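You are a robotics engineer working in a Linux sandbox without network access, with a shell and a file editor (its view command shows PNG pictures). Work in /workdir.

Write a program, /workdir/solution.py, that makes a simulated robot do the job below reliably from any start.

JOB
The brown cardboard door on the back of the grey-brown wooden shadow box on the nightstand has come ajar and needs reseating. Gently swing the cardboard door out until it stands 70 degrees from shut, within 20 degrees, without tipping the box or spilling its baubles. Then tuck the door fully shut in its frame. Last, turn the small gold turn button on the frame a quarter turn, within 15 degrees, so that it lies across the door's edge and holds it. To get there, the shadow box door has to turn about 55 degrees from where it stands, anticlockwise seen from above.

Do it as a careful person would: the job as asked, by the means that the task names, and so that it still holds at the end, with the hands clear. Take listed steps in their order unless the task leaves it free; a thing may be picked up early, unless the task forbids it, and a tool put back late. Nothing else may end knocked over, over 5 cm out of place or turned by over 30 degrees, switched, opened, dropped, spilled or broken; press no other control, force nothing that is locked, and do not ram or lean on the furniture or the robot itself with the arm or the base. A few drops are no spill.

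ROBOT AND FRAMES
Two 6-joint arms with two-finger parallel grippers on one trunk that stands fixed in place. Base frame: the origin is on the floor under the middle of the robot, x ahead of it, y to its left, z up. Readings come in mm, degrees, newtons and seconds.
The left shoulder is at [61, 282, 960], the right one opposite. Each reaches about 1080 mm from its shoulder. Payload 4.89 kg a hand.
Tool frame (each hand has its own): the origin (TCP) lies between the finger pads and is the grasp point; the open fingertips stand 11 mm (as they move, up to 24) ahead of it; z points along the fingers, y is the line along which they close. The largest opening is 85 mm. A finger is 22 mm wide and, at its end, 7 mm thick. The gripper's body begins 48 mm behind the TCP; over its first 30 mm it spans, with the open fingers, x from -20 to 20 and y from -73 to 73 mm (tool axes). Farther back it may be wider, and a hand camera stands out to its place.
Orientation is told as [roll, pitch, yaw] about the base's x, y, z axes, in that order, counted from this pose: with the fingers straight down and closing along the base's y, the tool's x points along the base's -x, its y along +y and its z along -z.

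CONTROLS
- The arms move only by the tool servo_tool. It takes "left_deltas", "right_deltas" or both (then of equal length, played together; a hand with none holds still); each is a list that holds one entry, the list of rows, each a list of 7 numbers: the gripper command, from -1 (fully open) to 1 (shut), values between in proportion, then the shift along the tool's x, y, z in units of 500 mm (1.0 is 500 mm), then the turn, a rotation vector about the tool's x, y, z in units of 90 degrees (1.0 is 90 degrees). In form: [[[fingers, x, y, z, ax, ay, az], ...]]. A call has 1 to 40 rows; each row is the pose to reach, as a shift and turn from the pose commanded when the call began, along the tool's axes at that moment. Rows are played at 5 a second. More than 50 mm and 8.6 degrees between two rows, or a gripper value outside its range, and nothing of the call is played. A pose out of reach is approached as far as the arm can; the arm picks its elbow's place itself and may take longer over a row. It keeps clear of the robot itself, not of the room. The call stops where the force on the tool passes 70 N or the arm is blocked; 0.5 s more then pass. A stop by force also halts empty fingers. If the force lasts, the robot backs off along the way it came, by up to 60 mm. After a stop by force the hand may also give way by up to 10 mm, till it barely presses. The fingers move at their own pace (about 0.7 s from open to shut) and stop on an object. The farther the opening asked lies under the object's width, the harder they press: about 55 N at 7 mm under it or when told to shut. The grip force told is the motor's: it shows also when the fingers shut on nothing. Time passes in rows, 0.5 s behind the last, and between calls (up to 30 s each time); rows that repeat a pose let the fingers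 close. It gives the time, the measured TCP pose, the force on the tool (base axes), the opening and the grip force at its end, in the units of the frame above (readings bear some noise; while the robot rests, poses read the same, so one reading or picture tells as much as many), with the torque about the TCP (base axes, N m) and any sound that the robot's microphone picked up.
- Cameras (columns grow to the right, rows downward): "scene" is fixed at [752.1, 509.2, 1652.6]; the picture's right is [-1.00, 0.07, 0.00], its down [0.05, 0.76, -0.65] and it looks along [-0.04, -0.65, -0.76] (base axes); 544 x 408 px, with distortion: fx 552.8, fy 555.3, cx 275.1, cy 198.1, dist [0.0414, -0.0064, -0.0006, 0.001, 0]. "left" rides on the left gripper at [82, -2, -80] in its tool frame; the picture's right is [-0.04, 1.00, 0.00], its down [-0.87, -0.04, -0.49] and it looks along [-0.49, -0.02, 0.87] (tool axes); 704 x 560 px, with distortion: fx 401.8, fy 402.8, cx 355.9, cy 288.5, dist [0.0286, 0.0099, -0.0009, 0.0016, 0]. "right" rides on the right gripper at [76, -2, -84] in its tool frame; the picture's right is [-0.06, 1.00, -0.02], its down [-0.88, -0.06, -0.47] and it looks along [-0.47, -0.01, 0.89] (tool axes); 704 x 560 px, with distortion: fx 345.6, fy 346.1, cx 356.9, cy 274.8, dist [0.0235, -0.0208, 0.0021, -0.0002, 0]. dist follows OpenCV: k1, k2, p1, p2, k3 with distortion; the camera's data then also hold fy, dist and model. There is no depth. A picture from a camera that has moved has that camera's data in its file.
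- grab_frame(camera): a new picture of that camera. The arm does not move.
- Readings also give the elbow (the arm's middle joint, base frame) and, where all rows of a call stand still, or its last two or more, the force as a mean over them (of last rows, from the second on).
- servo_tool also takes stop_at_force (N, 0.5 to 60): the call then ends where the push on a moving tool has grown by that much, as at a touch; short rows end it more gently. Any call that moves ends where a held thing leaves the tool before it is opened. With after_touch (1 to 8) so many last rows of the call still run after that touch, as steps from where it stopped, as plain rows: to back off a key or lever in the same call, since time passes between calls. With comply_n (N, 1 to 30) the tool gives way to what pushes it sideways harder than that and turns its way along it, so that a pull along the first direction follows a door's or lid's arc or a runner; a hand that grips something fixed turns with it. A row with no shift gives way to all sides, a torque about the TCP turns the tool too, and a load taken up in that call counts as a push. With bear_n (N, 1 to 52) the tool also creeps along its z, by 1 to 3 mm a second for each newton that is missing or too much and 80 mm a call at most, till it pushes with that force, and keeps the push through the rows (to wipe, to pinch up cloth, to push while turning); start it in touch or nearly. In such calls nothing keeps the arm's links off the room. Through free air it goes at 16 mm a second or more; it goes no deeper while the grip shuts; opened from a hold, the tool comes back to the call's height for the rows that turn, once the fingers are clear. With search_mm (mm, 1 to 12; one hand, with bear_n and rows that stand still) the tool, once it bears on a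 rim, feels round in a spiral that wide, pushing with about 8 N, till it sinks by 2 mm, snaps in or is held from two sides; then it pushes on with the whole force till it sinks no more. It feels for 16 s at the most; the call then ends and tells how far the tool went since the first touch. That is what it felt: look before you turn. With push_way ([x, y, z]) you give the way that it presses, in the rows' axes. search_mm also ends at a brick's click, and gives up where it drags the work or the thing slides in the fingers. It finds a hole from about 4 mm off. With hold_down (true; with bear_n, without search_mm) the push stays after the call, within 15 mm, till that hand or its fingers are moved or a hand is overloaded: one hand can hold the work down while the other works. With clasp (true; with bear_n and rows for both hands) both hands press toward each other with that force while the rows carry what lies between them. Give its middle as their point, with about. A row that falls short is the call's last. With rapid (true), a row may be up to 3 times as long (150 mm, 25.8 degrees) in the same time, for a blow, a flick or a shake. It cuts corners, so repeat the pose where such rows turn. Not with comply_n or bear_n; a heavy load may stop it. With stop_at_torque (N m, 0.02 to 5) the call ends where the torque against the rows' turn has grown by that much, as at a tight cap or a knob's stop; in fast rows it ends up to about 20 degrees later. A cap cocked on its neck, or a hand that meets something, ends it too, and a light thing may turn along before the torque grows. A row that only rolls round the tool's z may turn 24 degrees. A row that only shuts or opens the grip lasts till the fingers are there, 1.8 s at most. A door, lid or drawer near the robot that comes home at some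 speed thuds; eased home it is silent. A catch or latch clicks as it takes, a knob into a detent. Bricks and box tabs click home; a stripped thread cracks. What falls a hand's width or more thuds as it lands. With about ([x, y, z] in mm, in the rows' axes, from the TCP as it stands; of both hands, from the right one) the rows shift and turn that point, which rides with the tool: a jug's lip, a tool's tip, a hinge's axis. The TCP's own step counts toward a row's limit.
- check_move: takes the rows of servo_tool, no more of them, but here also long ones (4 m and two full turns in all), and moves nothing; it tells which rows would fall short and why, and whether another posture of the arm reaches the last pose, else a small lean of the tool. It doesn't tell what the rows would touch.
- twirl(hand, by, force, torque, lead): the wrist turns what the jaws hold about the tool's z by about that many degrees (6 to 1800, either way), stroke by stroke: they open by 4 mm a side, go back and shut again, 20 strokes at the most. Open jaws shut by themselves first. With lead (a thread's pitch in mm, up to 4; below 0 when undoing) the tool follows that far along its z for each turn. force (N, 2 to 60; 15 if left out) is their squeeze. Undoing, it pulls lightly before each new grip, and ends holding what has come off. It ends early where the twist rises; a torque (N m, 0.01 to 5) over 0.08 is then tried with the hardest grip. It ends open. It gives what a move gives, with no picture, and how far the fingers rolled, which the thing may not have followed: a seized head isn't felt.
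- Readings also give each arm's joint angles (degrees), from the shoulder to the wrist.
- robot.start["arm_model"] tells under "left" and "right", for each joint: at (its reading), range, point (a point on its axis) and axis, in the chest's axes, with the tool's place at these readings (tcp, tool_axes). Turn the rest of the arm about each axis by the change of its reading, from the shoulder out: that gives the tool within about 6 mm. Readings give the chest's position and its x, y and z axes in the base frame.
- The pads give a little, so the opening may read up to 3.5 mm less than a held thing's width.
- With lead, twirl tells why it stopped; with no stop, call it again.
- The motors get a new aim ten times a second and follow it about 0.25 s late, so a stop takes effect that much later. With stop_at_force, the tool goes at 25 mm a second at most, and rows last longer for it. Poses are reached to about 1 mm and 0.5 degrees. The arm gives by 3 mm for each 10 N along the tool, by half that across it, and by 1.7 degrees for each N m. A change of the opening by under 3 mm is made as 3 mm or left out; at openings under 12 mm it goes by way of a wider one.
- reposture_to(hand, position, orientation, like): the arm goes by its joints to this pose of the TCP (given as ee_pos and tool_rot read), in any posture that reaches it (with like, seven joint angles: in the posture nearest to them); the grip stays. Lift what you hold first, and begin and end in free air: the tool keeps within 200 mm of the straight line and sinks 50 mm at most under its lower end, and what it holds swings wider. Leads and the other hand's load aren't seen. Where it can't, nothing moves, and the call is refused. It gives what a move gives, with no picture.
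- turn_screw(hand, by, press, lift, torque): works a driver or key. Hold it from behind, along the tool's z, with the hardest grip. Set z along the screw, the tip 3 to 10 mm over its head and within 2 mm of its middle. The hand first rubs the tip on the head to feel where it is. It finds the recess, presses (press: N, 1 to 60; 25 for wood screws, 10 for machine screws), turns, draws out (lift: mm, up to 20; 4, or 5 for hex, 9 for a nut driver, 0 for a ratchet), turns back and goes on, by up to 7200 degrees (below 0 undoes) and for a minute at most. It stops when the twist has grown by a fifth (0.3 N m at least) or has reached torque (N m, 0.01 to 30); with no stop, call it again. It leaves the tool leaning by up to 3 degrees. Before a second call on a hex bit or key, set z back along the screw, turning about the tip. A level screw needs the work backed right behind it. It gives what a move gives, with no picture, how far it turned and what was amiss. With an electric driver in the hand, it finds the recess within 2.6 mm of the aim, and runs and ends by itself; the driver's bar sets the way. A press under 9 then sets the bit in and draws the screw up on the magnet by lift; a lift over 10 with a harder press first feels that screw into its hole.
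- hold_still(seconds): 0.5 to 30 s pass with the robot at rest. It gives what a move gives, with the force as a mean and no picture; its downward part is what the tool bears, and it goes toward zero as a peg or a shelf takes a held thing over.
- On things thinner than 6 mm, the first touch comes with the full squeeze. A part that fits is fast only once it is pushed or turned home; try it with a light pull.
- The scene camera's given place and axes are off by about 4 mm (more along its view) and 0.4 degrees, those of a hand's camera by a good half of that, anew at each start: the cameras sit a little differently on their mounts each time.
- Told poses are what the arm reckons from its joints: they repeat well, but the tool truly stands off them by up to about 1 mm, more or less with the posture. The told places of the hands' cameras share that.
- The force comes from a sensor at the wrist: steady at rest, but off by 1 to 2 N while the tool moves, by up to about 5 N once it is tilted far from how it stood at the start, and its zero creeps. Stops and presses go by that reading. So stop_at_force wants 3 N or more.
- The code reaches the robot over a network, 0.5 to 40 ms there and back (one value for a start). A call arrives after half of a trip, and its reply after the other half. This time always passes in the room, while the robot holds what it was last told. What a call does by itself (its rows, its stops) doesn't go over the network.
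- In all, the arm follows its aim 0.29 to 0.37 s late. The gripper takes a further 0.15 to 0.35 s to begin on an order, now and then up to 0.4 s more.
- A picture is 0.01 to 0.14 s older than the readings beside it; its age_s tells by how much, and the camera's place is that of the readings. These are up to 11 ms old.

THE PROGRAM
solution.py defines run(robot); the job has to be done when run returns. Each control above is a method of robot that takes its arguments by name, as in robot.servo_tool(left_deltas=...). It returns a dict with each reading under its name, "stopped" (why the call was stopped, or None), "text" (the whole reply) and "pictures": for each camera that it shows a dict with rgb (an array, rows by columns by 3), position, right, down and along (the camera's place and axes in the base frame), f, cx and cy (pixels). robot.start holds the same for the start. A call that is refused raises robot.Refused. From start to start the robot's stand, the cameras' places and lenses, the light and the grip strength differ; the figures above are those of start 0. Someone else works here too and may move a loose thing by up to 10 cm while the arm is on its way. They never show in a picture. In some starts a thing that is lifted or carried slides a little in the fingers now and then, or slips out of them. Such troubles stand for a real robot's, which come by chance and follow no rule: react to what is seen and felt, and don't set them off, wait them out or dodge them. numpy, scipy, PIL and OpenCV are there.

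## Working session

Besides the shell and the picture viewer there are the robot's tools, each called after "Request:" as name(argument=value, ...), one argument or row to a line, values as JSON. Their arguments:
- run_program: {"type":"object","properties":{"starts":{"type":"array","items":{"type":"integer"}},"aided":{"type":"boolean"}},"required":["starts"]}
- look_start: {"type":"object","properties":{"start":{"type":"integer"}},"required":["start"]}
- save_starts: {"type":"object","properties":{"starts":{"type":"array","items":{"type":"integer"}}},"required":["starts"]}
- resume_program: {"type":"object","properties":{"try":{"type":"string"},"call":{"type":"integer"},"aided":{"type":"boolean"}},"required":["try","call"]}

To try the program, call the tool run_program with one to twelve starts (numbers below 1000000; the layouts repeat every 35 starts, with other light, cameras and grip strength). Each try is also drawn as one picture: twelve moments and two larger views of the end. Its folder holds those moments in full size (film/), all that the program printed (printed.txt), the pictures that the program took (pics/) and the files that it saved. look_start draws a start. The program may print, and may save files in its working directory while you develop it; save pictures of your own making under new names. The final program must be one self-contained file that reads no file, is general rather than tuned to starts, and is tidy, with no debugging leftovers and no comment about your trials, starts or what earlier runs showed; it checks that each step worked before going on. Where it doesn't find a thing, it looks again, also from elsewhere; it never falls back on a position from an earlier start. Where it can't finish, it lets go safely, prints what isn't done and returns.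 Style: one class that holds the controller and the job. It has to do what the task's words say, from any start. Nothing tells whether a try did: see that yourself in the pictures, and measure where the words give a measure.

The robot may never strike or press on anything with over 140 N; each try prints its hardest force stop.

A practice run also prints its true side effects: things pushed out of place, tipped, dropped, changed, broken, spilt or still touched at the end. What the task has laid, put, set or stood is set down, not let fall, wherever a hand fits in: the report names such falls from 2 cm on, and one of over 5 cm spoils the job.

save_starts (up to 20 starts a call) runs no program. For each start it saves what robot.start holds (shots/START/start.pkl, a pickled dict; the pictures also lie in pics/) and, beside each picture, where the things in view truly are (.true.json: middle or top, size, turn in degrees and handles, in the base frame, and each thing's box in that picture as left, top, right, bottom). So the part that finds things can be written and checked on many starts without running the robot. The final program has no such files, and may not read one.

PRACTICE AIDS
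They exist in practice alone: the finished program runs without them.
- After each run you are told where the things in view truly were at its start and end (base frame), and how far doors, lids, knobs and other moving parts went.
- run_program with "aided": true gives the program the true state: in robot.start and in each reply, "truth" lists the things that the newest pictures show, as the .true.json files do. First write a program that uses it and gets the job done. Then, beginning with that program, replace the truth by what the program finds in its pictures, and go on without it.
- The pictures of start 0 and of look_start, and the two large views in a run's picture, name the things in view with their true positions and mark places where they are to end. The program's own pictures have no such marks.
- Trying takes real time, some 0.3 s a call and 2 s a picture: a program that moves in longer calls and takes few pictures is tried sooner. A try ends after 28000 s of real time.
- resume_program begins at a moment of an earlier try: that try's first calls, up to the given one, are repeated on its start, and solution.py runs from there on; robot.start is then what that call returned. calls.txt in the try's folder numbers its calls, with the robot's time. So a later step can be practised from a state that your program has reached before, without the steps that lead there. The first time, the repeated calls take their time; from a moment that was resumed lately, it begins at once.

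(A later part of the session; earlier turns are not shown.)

View /tmp/m_scene0.png

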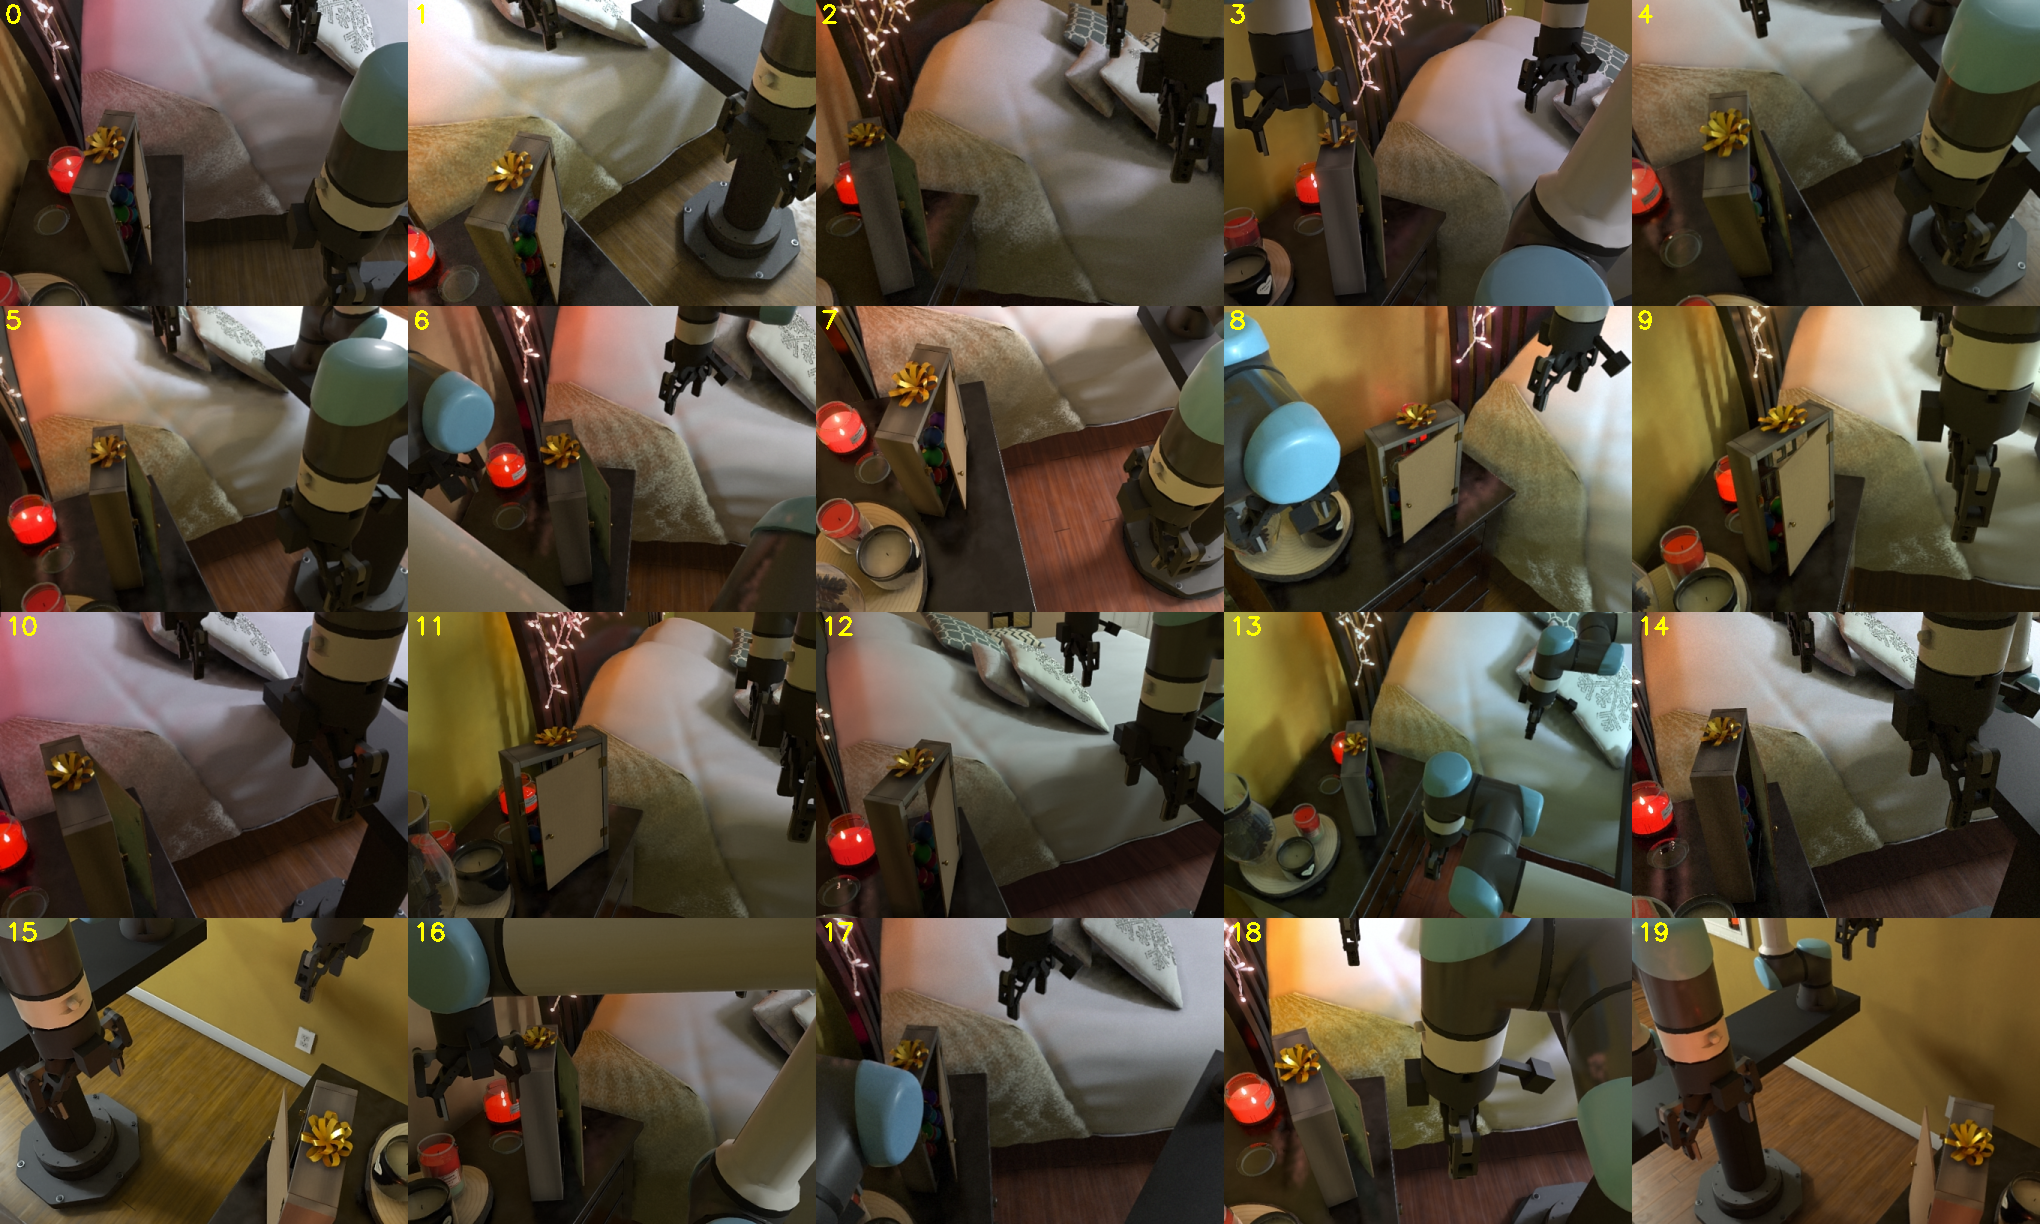

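View /tmp/m_scene1.png

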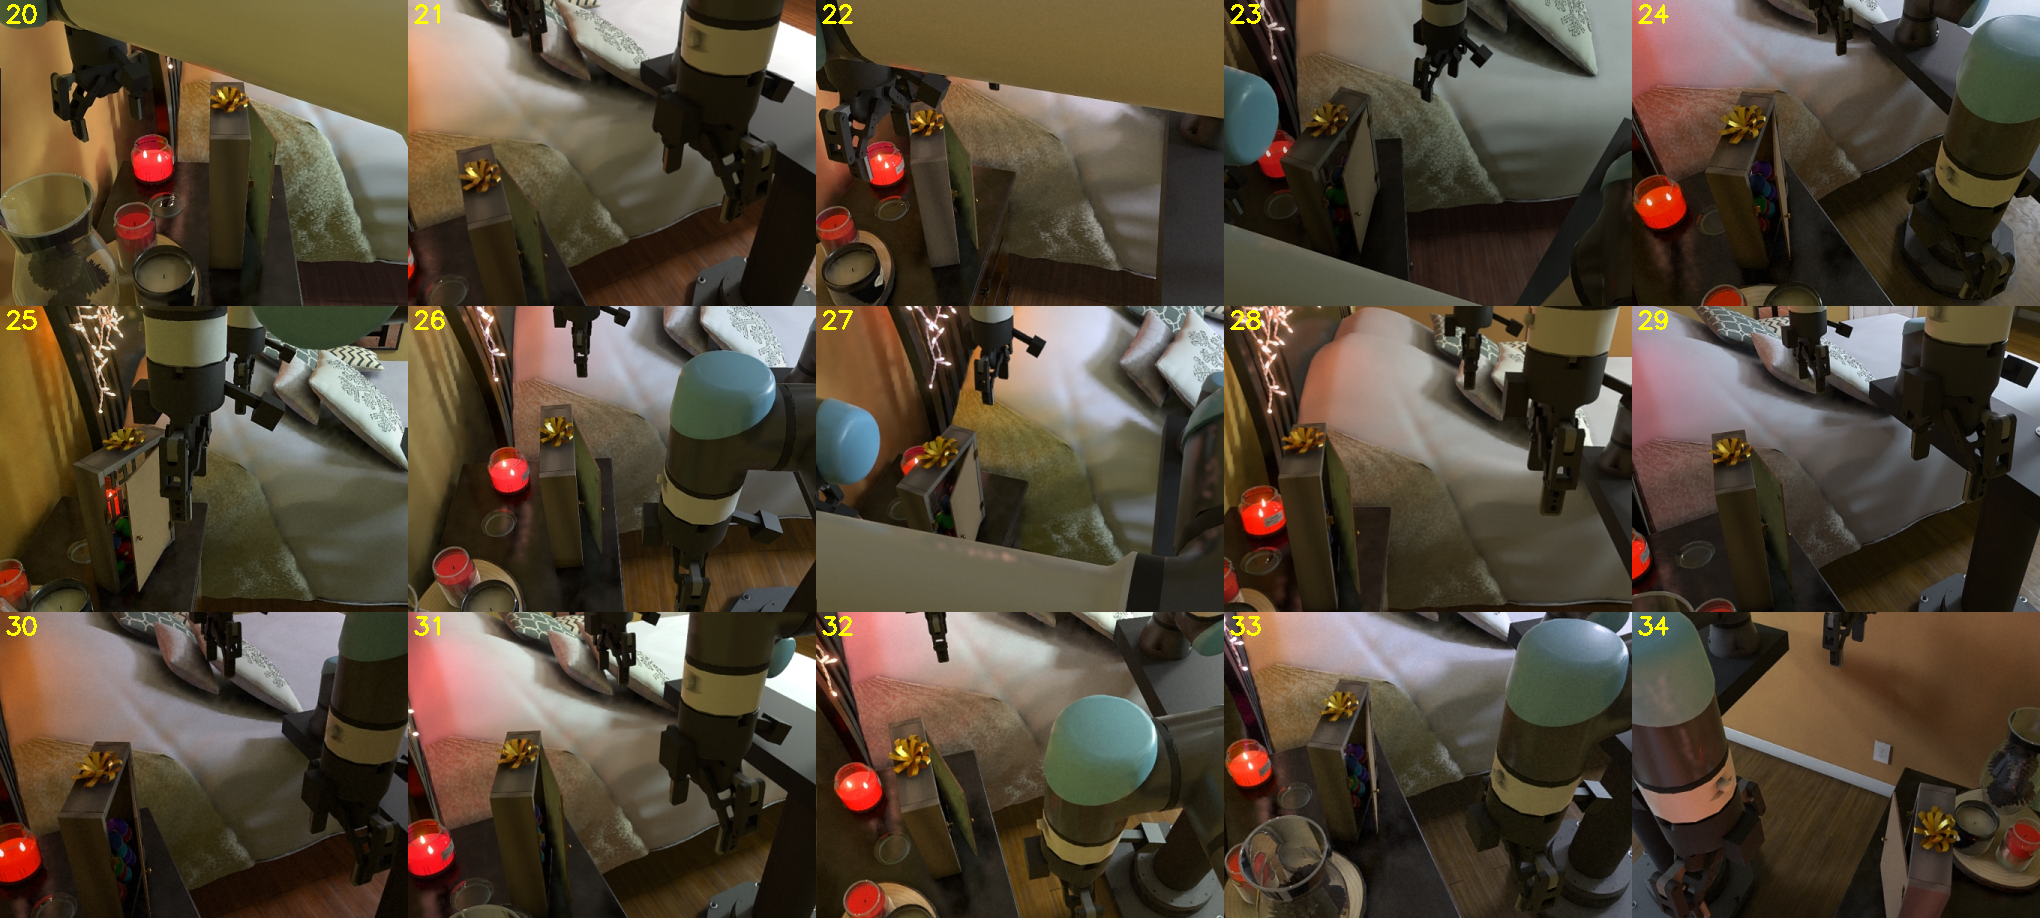

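View /tmp/m_right0.png

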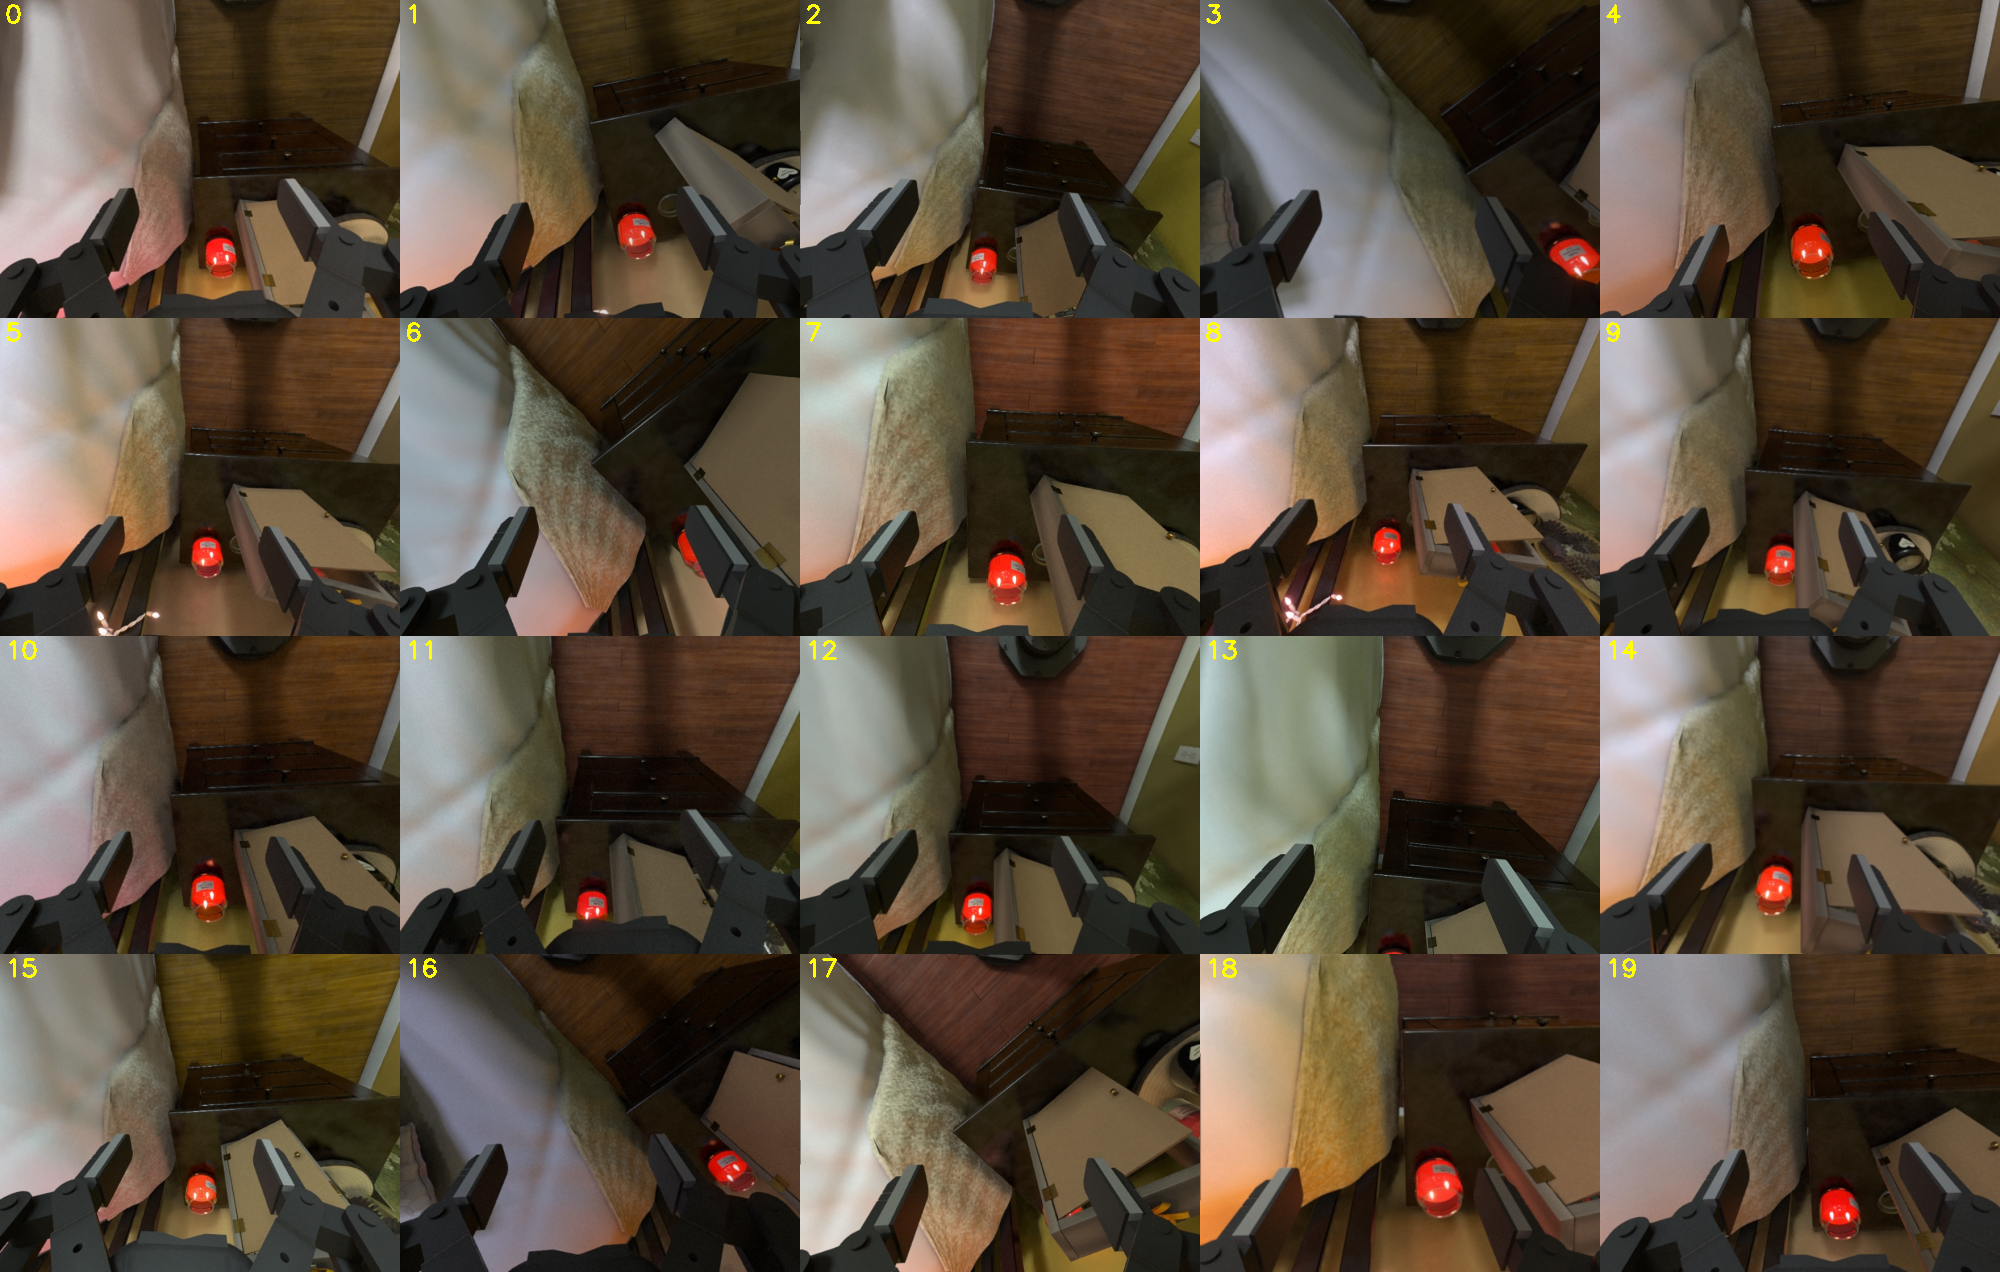

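```bash
cd /workdir && cat > /tmp/c.py <<'E'
import json,pickle,numpy as np,os
np.set_printoptions(precision=0,suppress=True,linewidth=200)
for i in range(35):
    s=pickle.load(open(f'shots/{i}/start.pkl','rb'))
    T={}
    for c in ('scene','left','right'):
        for t in json.load(open(f'shots/{i}/pics/000_{c}.true.json'))['things']:
            T[t['name']]=t
    d=T['shadow box door'];b=T['shadow box turn button']
    n=np.array(b['axis']);n/=np.linalg.norm(n);u=np.array([n[1],-n[0],0]);R=np.array([u,n,[0,0,1]])
    P=np.array(d['pivot'])
    f=lambda p:R@(np.array(p)-P)
    print(i,'yaw %.0f'%np.degrees(np.arctan2(-n[1],-n[0])),'P',P,'h',f(d['handles'][0]),'c',f(d['centre']),'bp',f(b['pivot']),'bc',f(b['centre']),'L',f(s['left_ee_pos']),'R',f(s['right_ee_pos']))
    if i in (1,3,4,6,8,16,17,20,22,23,27,34):
      for k,t in T.items():
        if k not in('bauble','shadow box door','shadow box turn button'):
            print('      ',k,f(t.get('centre',t.get('top'))),t.get('size'),t.get('yaw'),t.get('foot_top_z'))
E
python3 /tmp/c.py; python3 -c "
import cv2,numpy as np
a=cv2.imread('/workdir/shots/8/pics/000_scene.png')[110:330,170:340];b=cv2.imread('/workdir/shots/11/pics/000_scene.png')[150:370,110:280]
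cv2.imwrite('/tmp/z.png',cv2.resize(np.hstack([a,b]),None,fx=4,fy=4,interpolation=cv2.INTER_CUBIC))"
```

```text
0 yaw -12 P [ 861. -121.  875.] h [161.  52.   0.] c [91. 22.  0.] bp [195.   1.  46.] bc [195.   4.  57.] L [351. 341. 298.] R [-186.  324.  257.]
1 yaw -48 P [732.  27. 823.] h [148.  49.   0.] c [83. 20.  0.] bp [180.   2.  43.] bc [180.   5.  53.] L [ 81. 336. 252.] R [-192.  -80.  236.]
       gift bow [ 85. -30. 159.] [85.0, 70.0, 25.0] 42.0 [970.0, 994.0]
       shadow box [ 86. -30.   0.] [203.0, 63.0, 293.0] 42.0 [676.0, 970.0]
2 yaw 27 P [1026.  -57.  877.] h [158.  51.   0.] c [89. 22.  0.] bp [191.   1.  45.] bc [191.   5.  56.] L [526. 325. 292.] R [126. 489. 296.]
3 yaw 73 P [634. 437. 809.] h [146.  48.   0.] c [82. 20.  0.] bp [178.   1.  42.] bc [177.   4.  51.] L [257. -56. 235.] R [ 54. 387. 189.]
       gift bow [ 84. -29. 155.] [89.0, 73.0, 23.0] 163.0 [952.0, 975.0]
       shadow box [ 85. -30.   0.] [199.0, 62.0, 288.0] 163.0 [665.0, 952.0]
       black jar candle [ 186. -216.  -81.] [98.0, 98.0, 84.0] -42.0 [687.0, 770.0]
       glass vase [ 185. -355.   20.] [143.0, 143.0, 284.0] -56.0 [687.0, 971.0]
       striped jar candle [  84. -243.  -65.] [72.0, 72.0, 115.0] -64.0 [687.0, 801.0]
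       wood slice [ 145. -277. -133.] [283.0, 265.0, 22.0] -56.0 [665.0, 687.0]
4 yaw -18 P [725. -97. 885.] h [161.  52.   0.] c [90. 22.  0.] bp [194.   1.  46.] bc [194.   4.  56.] L [319. 229. 229.] R [-165.   20.  202.]
       gift bow [ 92. -33. 172.] [99.0, 81.0, 28.0] 72.0 [1043.0, 1071.0]
       shadow box [ 93. -33.   0.] [218.0, 68.0, 316.0] 72.0 [726.0, 1043.0]
       black jar candle [364. -16. -89.] [107.0, 107.0, 91.0] -82.0 [750.0, 841.0]
5 yaw -13 P [752. -98. 799.] h [145.  48.   0.] c [82. 20.  0.] bp [175.   1.  42.] bc [175.   5.  52.] L [414. 232. 184.] R [-162.  108.  251.]
6 yaw 57 P [687.  73. 913.] h [165.  53.   0.] c [93. 23.  0.] bp [199.   0.  48.] bc [199.   4.  59.] L [ 215. -225.  215.] R [  9. 243. 198.]
       gift bow [ 94. -34. 176.] [97.0, 80.0, 27.0] 147.0 [1076.0, 1102.0]
       pine cone [ 382. -266.   19.] [65.0, 66.0, 65.0] -7.0 [882.0, 981.0]
       glass vase [ 379. -252.    8.] [146.0, 146.0, 292.0] -12.0 [776.0, 1067.0]
       striped jar candle [ 210. -292.  -73.] [81.0, 81.0, 129.0] -20.0 [776.0, 905.0]
       shadow box [ 95. -34.   0.] [224.0, 70.0, 324.0] 147.0 [751.0, 1076.0]
       black jar candle [ 246. -184.  -90.] [111.0, 111.0, 94.0] 2.0 [776.0, 870.0]
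       wood slice [ 281. -251. -150.] [329.0, 271.0, 24.0] -12.0 [751.0, 776.0]
7 yaw -26 P [ 785. -199.  906.] h [167.  55.   0.] c [93. 23.  0.] bp [203.   2.  48.] bc [202.   5.  59.] L [317. 377. 256.] R [-179.   64.  193.]
8 yaw -7 P [ 682. -126.  834.] h [150.  49.   0.] c [84. 20.  0.] bp [182.   1.  44.] bc [182.   4.  53.] L [387. 148. 216.] R [-100.  150.  259.]
       gift bow [ 86. -31. 161.] [87.0, 72.0, 27.0] 83.0 [982.0, 1008.0]
       glass vase [ 454. -120.    9.] [133.0, 133.0, 265.0] -62.0 [710.0, 975.0]
       shadow box [ 87. -31.   0.] [203.0, 63.0, 295.0] 83.0 [687.0, 982.0]
       black jar candle [318. -79. -81.] [101.0, 101.0, 86.0] -48.0 [710.0, 796.0]
9 yaw -33 P [ 722. -163.  883.] h [162.  54.   0.] c [90. 22.  0.] bp [196.   2.  47.] bc [196.   5.  57.] L [210. 381. 294.] R [-185.  139.  250.]
10 yaw 5 P [ 754. -107.  888.] h [164.  54.   0.] c [92. 23.  0.] bp [199.   2.  47.] bc [199.   5.  58.] L [360. 217. 281.] R [-106.  254.  199.]
11 yaw -41 P [ 862. -215.  904.] h [166.  55.   0.] c [94. 22.  0.] bp [201.   1.  48.] bc [201.   4.  58.] L [ 63. 485. 273.] R [-254.  208.  195.]
12 yaw -35 P [ 847. -141.  900.] h [163.  54.   0.] c [91. 23.  0.] bp [198.   2.  47.] bc [197.   5.  58.] L [148. 396. 221.] R [-255.  225.  248.]
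13 yaw 23 P [989. -95. 878.] h [161.  52.   0.] c [90. 22.  0.] bp [194.   1.  47.] bc [195.   4.  57.] L [495. 188. 249.] R [ 82. 476. 213.]
14 yaw -12 P [ 734. -158.  893.] h [164.  54.   0.] c [92. 23.  0.] bp [199.   1.  47.] bc [198.   5.  58.] L [397. 259. 273.] R [-83. 115. 234.]
15 yaw 22 P [824. -19. 819.] h [150.  49.   0.] c [84. 21.  0.] bp [182.   1.  43.] bc [182.   3.  53.] L [362.  33. 189.] R [ 24. 285. 208.]
16 yaw 68 P [700. 382. 878.] h [162.  53.   0.] c [91. 22.  0.] bp [196.   1.  47.] bc [196.   3.  58.] L [369. -90. 204.] R [ 74. 417. 262.]
       gift bow [ 93. -33. 174.] [94.0, 78.0, 29.0] 158.0 [1038.0, 1067.0]
       shadow box [ 93. -33.   0.] [220.0, 69.0, 319.0] 158.0 [719.0, 1038.0]
       black jar candle [ 294. -249.  -87.] [108.0, 108.0, 92.0] -59.0 [745.0, 837.0]
       striped jar candle [ 182. -244.  -70.] [79.0, 79.0, 126.0] -81.0 [745.0, 871.0]
       glass vase [ 280. -399.   20.] [154.0, 154.0, 306.0] -73.0 [745.0, 1051.0]
       wood slice [ 244. -302. -146.] [345.0, 260.0, 26.0] -73.0 [719.0, 745.0]
17 yaw 29 P [648.  31. 892.] h [162.  51.   0.] c [91. 21.  0.] bp [196.  -1.  47.] bc [195.   2.  58.] L [445. -31. 247.] R [ 22. 188. 269.]
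       gift bow [ 92. -35. 173.] [93.0, 77.0, 27.0] 119.0 [1051.0, 1079.0]
       glass vase [ 479. -175.   26.] [161.0, 161.0, 321.0] -58.0 [757.0, 1079.0]
       black jar candle [371. -58. -88.] [110.0, 110.0, 93.0] -44.0 [757.0, 851.0]
       shadow box [ 93. -34.   0.] [220.0, 68.0, 318.0] 119.0 [733.0, 1051.0]
       striped jar candle [ 302. -155.  -71.] [80.0, 80.0, 128.0] -66.0 [757.0, 885.0]
       wood slice [ 383. -139. -147.] [336.0, 296.0, 24.0] -58.0 [733.0, 757.0]
18 yaw 18 P [ 745. -109.  822.] h [151.  48.   0.] c [85. 21.  0.] bp [183.   0.  44.] bc [183.   3.  54.] L [360. 115. 242.] R [-132.  137.  217.]
19 yaw 20 P [ 882. -232.  912.] h [166.  54.   0.] c [93. 23.  0.] bp [201.   1.  48.] bc [201.   4.  59.] L [508. 276. 284.] R [-63. 302. 243.]
20 yaw 46 P [643.  66. 929.] h [169.  55.   0.] c [95. 23.  0.] bp [204.   1.  48.] bc [204.   4.  59.] L [ 273. -218.  233.] R [ 16. 242. 229.]
       pine cone [ 370. -307.   25.] [69.0, 70.0, 68.0] -56.0 [903.0, 1006.0]
       gift bow [ 96. -35. 180.] [93.0, 77.0, 29.0] 136.0 [1094.0, 1123.0]
       glass vase [ 379. -294.   15.] [155.0, 155.0, 309.0] -61.0 [789.0, 1098.0]
       striped jar candle [ 213. -217.  -74.] [82.0, 82.0, 131.0] -69.0 [789.0, 920.0]
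       shadow box [ 98. -35.   0.] [229.0, 71.0, 331.0] 136.0 [763.0, 1094.0]
       black jar candle [ 311. -151.  -92.] [112.0, 112.0, 95.0] -47.0 [789.0, 885.0]
       wood slice [ 296. -228. -153.] [345.0, 286.0, 26.0] -61.0 [763.0, 789.0]
21 yaw -12 P [ 768. -157.  802.] h [144.  48.   0.] c [81. 20.  0.] bp [175.   1.  42.] bc [176.   4.  51.] L [338. 195. 281.] R [-135.  101.  275.]
22 yaw 28 P [653. -82. 829.] h [150.  49.   0.] c [84. 21.  0.] bp [181.   2.  44.] bc [182.   5.  54.] L [330. -71. 292.] R [ -7. 131. 201.]
       gift bow [ 86. -31. 161.] [86.0, 71.0, 25.0] 118.0 [977.0, 1002.0]
       shadow box [ 87. -31.   0.] [204.0, 64.0, 296.0] 118.0 [682.0, 977.0]
       glass vase [ 260. -326.   22.] [146.0, 146.0, 291.0] -91.0 [705.0, 996.0]
       black jar candle [ 230. -198.  -81.] [100.0, 100.0, 85.0] -77.0 [705.0, 790.0]
       glass candle lid [   6. -148. -136.] [83.0, 83.0, 22.0] -69.0 [682.0, 704.0]
       striped jar candle [ 139. -235.  -66.] [73.0, 73.0, 117.0] -99.0 [705.0, 822.0]
23 yaw 13 P [598.  38. 905.] h [165.  53.   0.] c [93. 22.  0.] bp [199.  -0.  48.] bc [199.   3.  59.] L [408. -11. 268.] R [-53. 142. 208.]
       gift bow [ 94. -35. 175.] [94.0, 78.0, 26.0] 103.0 [1067.0, 1093.0]
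       pine cone [ 471. -120.   21.] [66.0, 68.0, 66.0] -93.0 [876.0, 976.0]
       shadow box [ 95. -34.   0.] [223.0, 70.0, 324.0] 103.0 [744.0, 1067.0]
       glass vase [ 479. -107.   11.] [149.0, 149.0, 297.0] -98.0 [768.0, 1064.0]
       striped jar candle [336. -26. -74.] [80.0, 80.0, 128.0] -106.0 [768.0, 895.0]
       black jar candle [429.  26. -91.] [110.0, 110.0, 93.0] -84.0 [768.0, 861.0]
24 yaw -34 P [713. -18. 883.] h [163.  53.   0.] c [91. 22.  0.] bp [197.  -0.  47.] bc [197.   3.  58.] L [352. 303. 227.] R [-136.   99.  220.]
25 yaw -23 P [776. -66. 820.] h [149.  50.   0.] c [83. 21.  0.] bp [182.   2.  43.] bc [181.   5.  53.] L [277. 260. 262.] R [-118.  117.  205.]
26 yaw 7 P [ 704. -113.  822.] h [151.  49.   0.] c [85. 21.  0.] bp [182.   1.  44.] bc [183.   3.  54.] L [419. 125. 198.] R [-101.   33.  197.]
27 yaw -7 P [ 591. -118.  828.] h [151.  49.   0.] c [84. 20.  0.] bp [182.   1.  43.] bc [182.   4.  53.] L [390. -31. 234.] R [-34.  46. 265.]
       gift bow [ 86. -31. 159.] [95.0, 79.0, 23.0] 83.0 [976.0, 999.0]
       shadow box [ 87. -31.   0.] [204.0, 64.0, 296.0] 83.0 [680.0, 976.0]
       glass vase [ 388. -238.    2.] [129.0, 129.0, 257.0] -100.0 [702.0, 959.0]
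       black jar candle [ 298. -130.  -83.] [101.0, 101.0, 86.0] -86.0 [702.0, 788.0]
28 yaw 13 P [841. -82. 893.] h [165.  55.   0.] c [92. 23.  0.] bp [199.   2.  48.] bc [199.   5.  58.] L [459. 276. 283.] R [ 15. 301. 260.]
29 yaw -11 P [708. -96. 817.] h [148.  48.   0.] c [83. 20.  0.] bp [179.   0.  43.] bc [179.   3.  53.] L [397. 200. 279.] R [-115.  158.  189.]
30 yaw -23 P [ 726. -145.  888.] h [160.  53.   0.] c [89. 23.  0.] bp [194.   2.  46.] bc [193.   5.  56.] L [290. 324. 199.] R [-107.  166.  279.]
31 yaw -21 P [ 710. -120.  808.] h [149.  50.   0.] c [84. 22.  0.] bp [180.   2.  43.] bc [180.   5.  53.] L [321. 214. 209.] R [-120.  145.  218.]
32 yaw 6 P [732. -93. 821.] h [149.  48.   0.] c [83. 21.  0.] bp [180.   1.  43.] bc [180.   4.  53.] L [399. 139. 224.] R [-156.   73.  198.]
33 yaw -28 P [ 728. -138.  828.] h [151.  49.   0.] c [84. 20.  0.] bp [182.   1.  43.] bc [182.   3.  53.] L [421. 282. 236.] R [-216.  -48.  233.]
34 yaw 13 P [ 776. -134.  787.] h [144.  47.   0.] c [81. 21.  0.] bp [175.   1.  41.] bc [174.   5.  51.] L [343. 168. 281.] R [-114.  209.  267.]
       gift bow [ 83. -29. 154.] [81.0, 67.0, 25.0] 103.0 [929.0, 954.0]
       shadow box [ 84. -29.   0.] [196.0, 61.0, 283.0] 103.0 [645.0, 929.0]
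```

View /tmp/z.png

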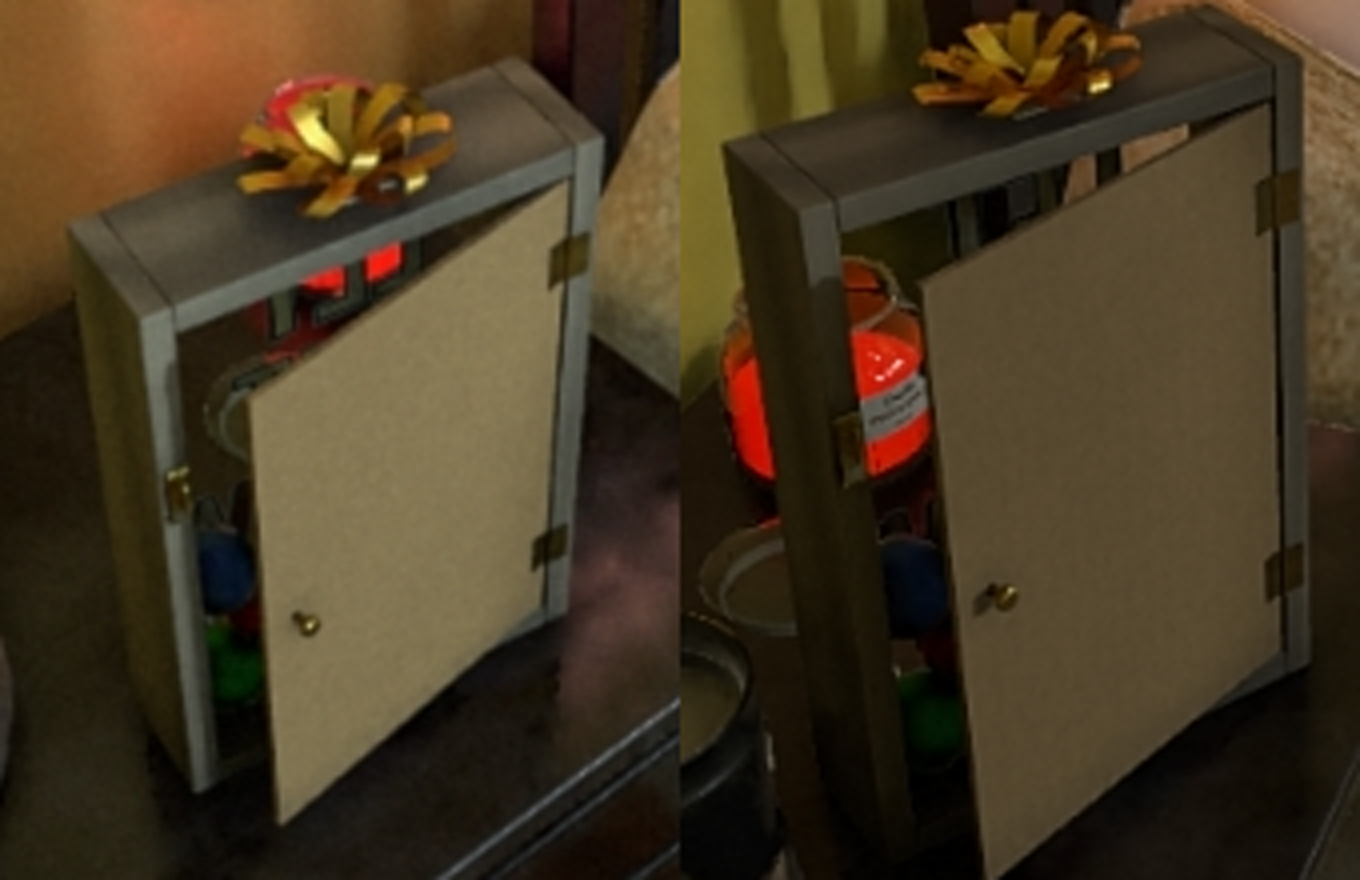

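```bash
mkdir -p /workdir/dev && cd /workdir && cat > dev/lib0.py <<'E'
import numpy as np, pickle, time
from scipy.spatial.transform import Rotation as Rot
np.set_printoptions(precision=1, suppress=True, linewidth=200)
R0 = np.diag([-1., 1., -1.])
UP = np.array([0., 0., 1.])
def unit(v):
    v = np.asarray(v, float); return v / np.linalg.norm(v)
def turn(axis, deg):
    return Rot.from_rotvec(unit(axis) * np.radians(deg)).as_matrix()
def frame(z, xh):
    z = unit(z); x = unit(xh - z * (xh @ z)); return np.column_stack([x, np.cross(z, x), z])
class C:
    def __init__(s, robot):
        s.r = robot; s.last = robot.start; s.grip = {h: 1 - 2 * min(85, max(0, s.last[h + '_width'])) / 85 for h in ('left', 'right')}; s.pics = []
        s.truth = {t['name']: t for t in robot.start.get('truth', [])}
    def pose(s, h):
        return np.array(s.last[h + '_ee_pos']), Rot.from_euler('xyz', s.last[h + '_tool_rot'], degrees=True).as_matrix() @ R0
    def note(s, r):
        if 'left_ee_pos' in r: s.last = r
        for t in r.get('truth', []) or []: s.truth[t['name']] = t
    def path(s, h, poses, width=None, step=40, ang=8, hold=0, **kw):
        if width is not None: s.grip[h] = 1 - 2 * width / 85
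        p0, Q0 = s.pose(h); seq = []; p, Q = p0, Q0
        for p1, Q1 in poses:
            rv = Rot.from_matrix(Q.T @ Q1).as_rotvec()
            n = int(max(1, np.ceil(np.linalg.norm(p1 - p) / step), np.ceil(np.degrees(np.linalg.norm(rv)) / ang)))
            seq += [(p + (p1 - p) * k / n, Q @ Rot.from_rotvec(rv * k / n).as_matrix()) for k in range(1, n + 1)]
            p, Q = p1, Q1
        seq += [seq[-1]] * hold
        for i in range(0, len(seq), 40):
            rows = [[s.grip[h], *map(float, Q0.T @ (p - p0) / 500), *map(float, Rot.from_matrix(Q0.T @ Q).as_rotvec() / (np.pi / 2))] for p, Q in seq[i:i + 40]]
            r = s.r.servo_tool(**{h + '_deltas': [rows]}, **kw); s.note(r)
            if r['stopped']: print('STOP', r['stopped']); break
            p0, Q0 = seq[i:i + 40][-1]
        p, Q = s.pose(h)
        print(h, 't', r['time_s'], 'err', p - poses[-1][0], '%.2f' % np.degrees(Rot.from_matrix(Q.T @ poses[-1][1]).magnitude()), 'F', r[h + '_wrist_force'], 'T', r[h + '_ft_torque'], 'w', r[h + '_width'], 'q', r[h + '_joint angles'], [ (k, r[k]) for k in r if 'sound' in k or 'heard' in k])
        return r
    def look(s, cam):
        r = s.r.grab_frame(camera=cam); s.note(r)
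        s.pics.append((cam, r['pictures'][cam], dict(s.truth)))
        d, b = s.truth['shadow box door'], s.truth['shadow box turn button']
        print('  look', cam, 'door', d['now'], d['pivot'], d['axis'], 'button', b['now'], b['pivot'])
        return r
    def box(s):
        d, b = s.truth['shadow box door'], s.truth['shadow box turn button']
        P, B = np.array(d['pivot']), np.array(b['pivot'])
        v = (B - P) * [1, 1, 0]; sc = np.linalg.norm(v) / 194.5
        u = turn(UP, -0.3) @ unit(v); n = np.cross(UP, u)
        return P, B, u, n, sc
E
cat > dev/e1.py <<'E'
def run(robot):
    c = C(robot)
    P, B, u, n, sc = c.box()
    Q = frame(-n * np.cos(.5) - UP * np.sin(.5), -UP)
    r = c.path('left', [(P + u * 120 + n * 260 + UP * 150, Q)])
    print(r['text'], list(r.keys()), list(r['pictures']))
    r = c.look('left'); print(r['text'], list(r.keys()))
    c.path('left', [(B + n * 100 + u * 40 + UP * 30, Q)]); c.look('left')
    Q = frame(-n, -UP)
    c.path('left', [(B + n * 100 + u * 30 + UP * 30, Q)], width=0); c.look('left')
    Q2 = turn(UP, -30) @ Q
    c.path('left', [(B + n * 30 + u * 30 + UP * 35, Q2)], width=0); c.look('left'); c.look('scene')
    Q2 = turn(UP, -70) @ frame(-n * np.cos(.5) - UP * np.sin(.5), -UP)
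    c.path('left', [(B + n * 20 + u * 45 + UP * 35, Q2)], width=0); c.look('left'); c.look('scene')
    pickle.dump(c.pics, open('pics.pkl', 'wb'))
E
cat dev/lib0.py dev/e1.py > solution.py
```

```text
(no output)
```

Request:
run_program(
  starts=[0],
  aided=true,
)

```text
start 0: the program ran to its end; ended at 9 s after 12 calls; force stops 0; side effects: none; picture: runs/003_start0/film.png
truly, at the start (base frame, mm): shadow box door middle [858.0, -28.0, 875.0], turned to 15.0 degrees (shut 0.0, open 120.0); shadow box turn button middle [896.0, 71.0, 932.0], turned to 90.0 degrees (shut 0.0, open 90.0)
truly, at the end (base frame, mm): shadow box door middle [858.0, -28.0, 875.0], turned to 15.0 degrees (shut 0.0, open 120.0); shadow box turn button middle [896.0, 71.0, 932.0], turned to 90.0 degrees (shut 0.0, open 90.0); shadow box middle [912.0, -36.0, 875.0], turned 78.0 degrees; bauble middle [918.0, -14.0, 834.0], turned -101.0 degrees; gift bow middle [912.0, -37.0, 1047.0], turned 78.0 degrees; bauble middle [912.0, -43.0, 870.0], turned 176.0 degrees; bauble middle [922.0, 9.0, 792.0], turned 64.0 degrees; bauble middle [908.0, -60.0, 830.0], turned -96.0 degrees; bauble middle [903.0, -85.0, 865.0], turned -124.0 degrees; bauble middle [913.0, -38.0, 792.0], turned -128.0 degrees; black jar candle middle [1025.0, 188.0, 788.0], turned -52.0 degrees; bauble middle [918.0, -15.0, 754.0], turned -17.0 degrees; bauble middle [903.0, -83.0, 793.0], turned 174.0 degrees; bauble middle [898.0, -108.0, 829.0], turned -176.0 degrees; bauble middle [908.0, -61.0, 754.0], turned 158.0 degrees; striped jar candle middle [1136.0, 154.0, 805.0], turned -74.0 degrees
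truly, parts that move: shadow box door turns from 0 (shut) to 120 (open) degrees: 15 at the start, 15 to 15 on the way, 15 at the end; shadow box turn button turns from 0 (shut) to 90 (open) degrees: 90 at the start, 90 to 90 on the way, 90 at the end
6, -0.3, 0.3] T [0.09, 0.1, 0.02] w 85.3 q [26.4, 22.7, 0.0, 116.4, 199.4, 103.1, 7.1] []
time_s: 2.2
left_ee_pos: [629.6, 49.1, 1025.9]
left_tool_rot: [0.4, -61.2, -11.8]
left_wrist_force: [1.6, -0.3, 0.3]
left_ft_torque: [0.09, 0.1, 0.02]
left_width: 85.3
left_grasp_force: 0.1
left_joint angles: [26.4, 22.7, 0.0, 116.4, 199.4, 103.1, 7.1]
left_elbow: [204.3, 341.1, 1352.1]
right_ee_pos: [506.6, -238.4, 1131.9]
right_tool_rot: [0.0, 0.0, 0.0]
right_wrist_force: [0.2, -0.4, 0.1]
right_ft_torque: [0.06, 0.04, 0.01]
right_width: 85.3
right_grasp_force: 0.1
right_joint angles: [6.0, -3.9, 0.0, 95.3, 91.5, 90.0, 6.0]
right_elbow: [31.0, -416.1, 1384.2]
left joints allow a turn about the tool's z of: [180.0, -160.0]
chest position: [-0.1, 0.1, 959.8]
chest axes: [[1.0, 0.0, 0.0001], [0.0, 1.0, -0.0001], [-0.0001, 0.0001, 1.0]] ['stopped', 'text', 'time_s', 'left_ee_pos', 'left_tool_rot', 'left_wrist_force', 'left_ft_torque', 'left_width', 'left_grasp_force', 'left_joint angles', 'left_elbow', 'right_ee_pos', 'right_tool_rot', 'right_wrist_force', 'right_ft_torque', 'right_width', 'right_grasp_force', 'right_joint angles', 'right_elbow', "left joints allow a turn about the tool's z of", 'chest position', 'chest axes', 'truth', 'pictures'] []
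  look left door 15.0 [861.0, -121.0, 875.0] [0.0, 0.0, 1.0] button 90.0 [899.0, 70.0, 921.0]
taken ['stopped', 'text', 'taken', 'truth', 'pictures']
left t 4.0 err [ 0.9 -0.7 -0.8] 0.24 F [1.0, -1.0, -0.1] T [0.13, 0.03, 0.11] w 85.3 q [11.6, 41.5, 0.0, 98.6, 201.6, 90.0, 0.2] []
  look left door 15.0 [861.0, -121.0, 875.0] [0.0, 0.0, 1.0] button 90.0 [899.0, 70.0, 921.0]
left t 5.5 err [-0.3 -0.6  0.8] 0.18 F [3.0, -0.5, 0.0] T [0.1, -0.03, 0.03] w 0.0 q [12.8, 57.0, 0.0, 92.9, 239.8, 91.3, 0.0] []
  look left door 15.0 [861.0, -121.0, 875.0] [0.0, 0.0, 1.0] button 90.0 [899.0, 70.0, 921.0]
left t 6.9 err [-0.  -0.1 -0.4] 0.15 F [2.3, 0.2, -1.2] T [-0.06, -0.14, -0.17] w 0.0 q [1.8, 63.4, 0.0, 75.2, 228.6, 50.1, -0.1] []
  look left door 15.0 [861.0, -121.0, 875.0] [0.0, 0.0, 1.0] button 90.0 [899.0, 70.0, 921.0]
  look scene door 15.0 [861.0, -121.0, 875.0] [0.0, 0.0, 1.0] button 90.0 [899.0, 70.0, 921.0]
left t 8.9 err [ 0.1 -0.3  0. ] 0.44 F [0.4, 0.9, -0.3] T [-0.1, 0.02, -0.02] w 0.0 q [-3.1, 52.5, 0.0, 62.4, 124.8, 28.7, -79.0] []
  look left door 15.0 [861.0, -121.0, 875.0] [0.0, 0.0, 1.0] button 90.0 [899.0, 70.0, 921.0]
  look scene door 15.0 [861.0, -121.0, 875.0] [0.0, 0.0, 1.0] button 90.0 [899.0, 70.0, 921.0]
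```

```bash
cd /workdir && ls -R runs/003_start0 | head -40; cat > dev/mont.py <<'E'
import sys,cv2,numpy as np
# usage: out cols scale rot files...
out,cols,sc,rot=sys.argv[1],int(sys.argv[2]),float(sys.argv[3]),int(sys.argv[4])
ims=[]
for f in sys.argv[5:]:
    im=cv2.imread(f)
    if rot and 'scene' not in f: im=im[::-1,::-1].copy()
    im=cv2.resize(im,(int(704*sc),int(560*sc)),interpolation=cv2.INTER_AREA)
    cv2.putText(im,'/'.join(f.split('/')[-3::2]),(3,14),0,0.45,(0,255,255),1)
    ims.append(im)
while len(ims)%cols: ims.append(ims[0]*0)
cv2.imwrite(out,np.vstack([np.hstack(ims[i:i+cols]) for i in range(0,len(ims),cols)]))
E
python3 dev/mont.py /tmp/m.png 3 0.95 1 $(ls runs/003_start0/pics/*.png | grep -v 000_ | head -6)
```

```text
runs/003_start0:
calls.txt
film
film.png
pics
pics.pkl
printed.txt
solution.py

runs/003_start0/film:
00_0s.png
01_0s.png
02_5s.png
03_5s.png
04_5s.png
05_7s.png
06_7s.png
07_9s.png
08_9s.png
09_9s.png
10_9s.png
11_9s.png

runs/003_start0/pics:
000_left.json
000_left.png
000_right.json
000_right.png
000_scene.json
000_scene.png
002_left.json
002_left.png
004_left.json
004_left.png
007_left.json
007_left.png
009_left.json
009_left.png
010_scene.json
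010_scene.png
```

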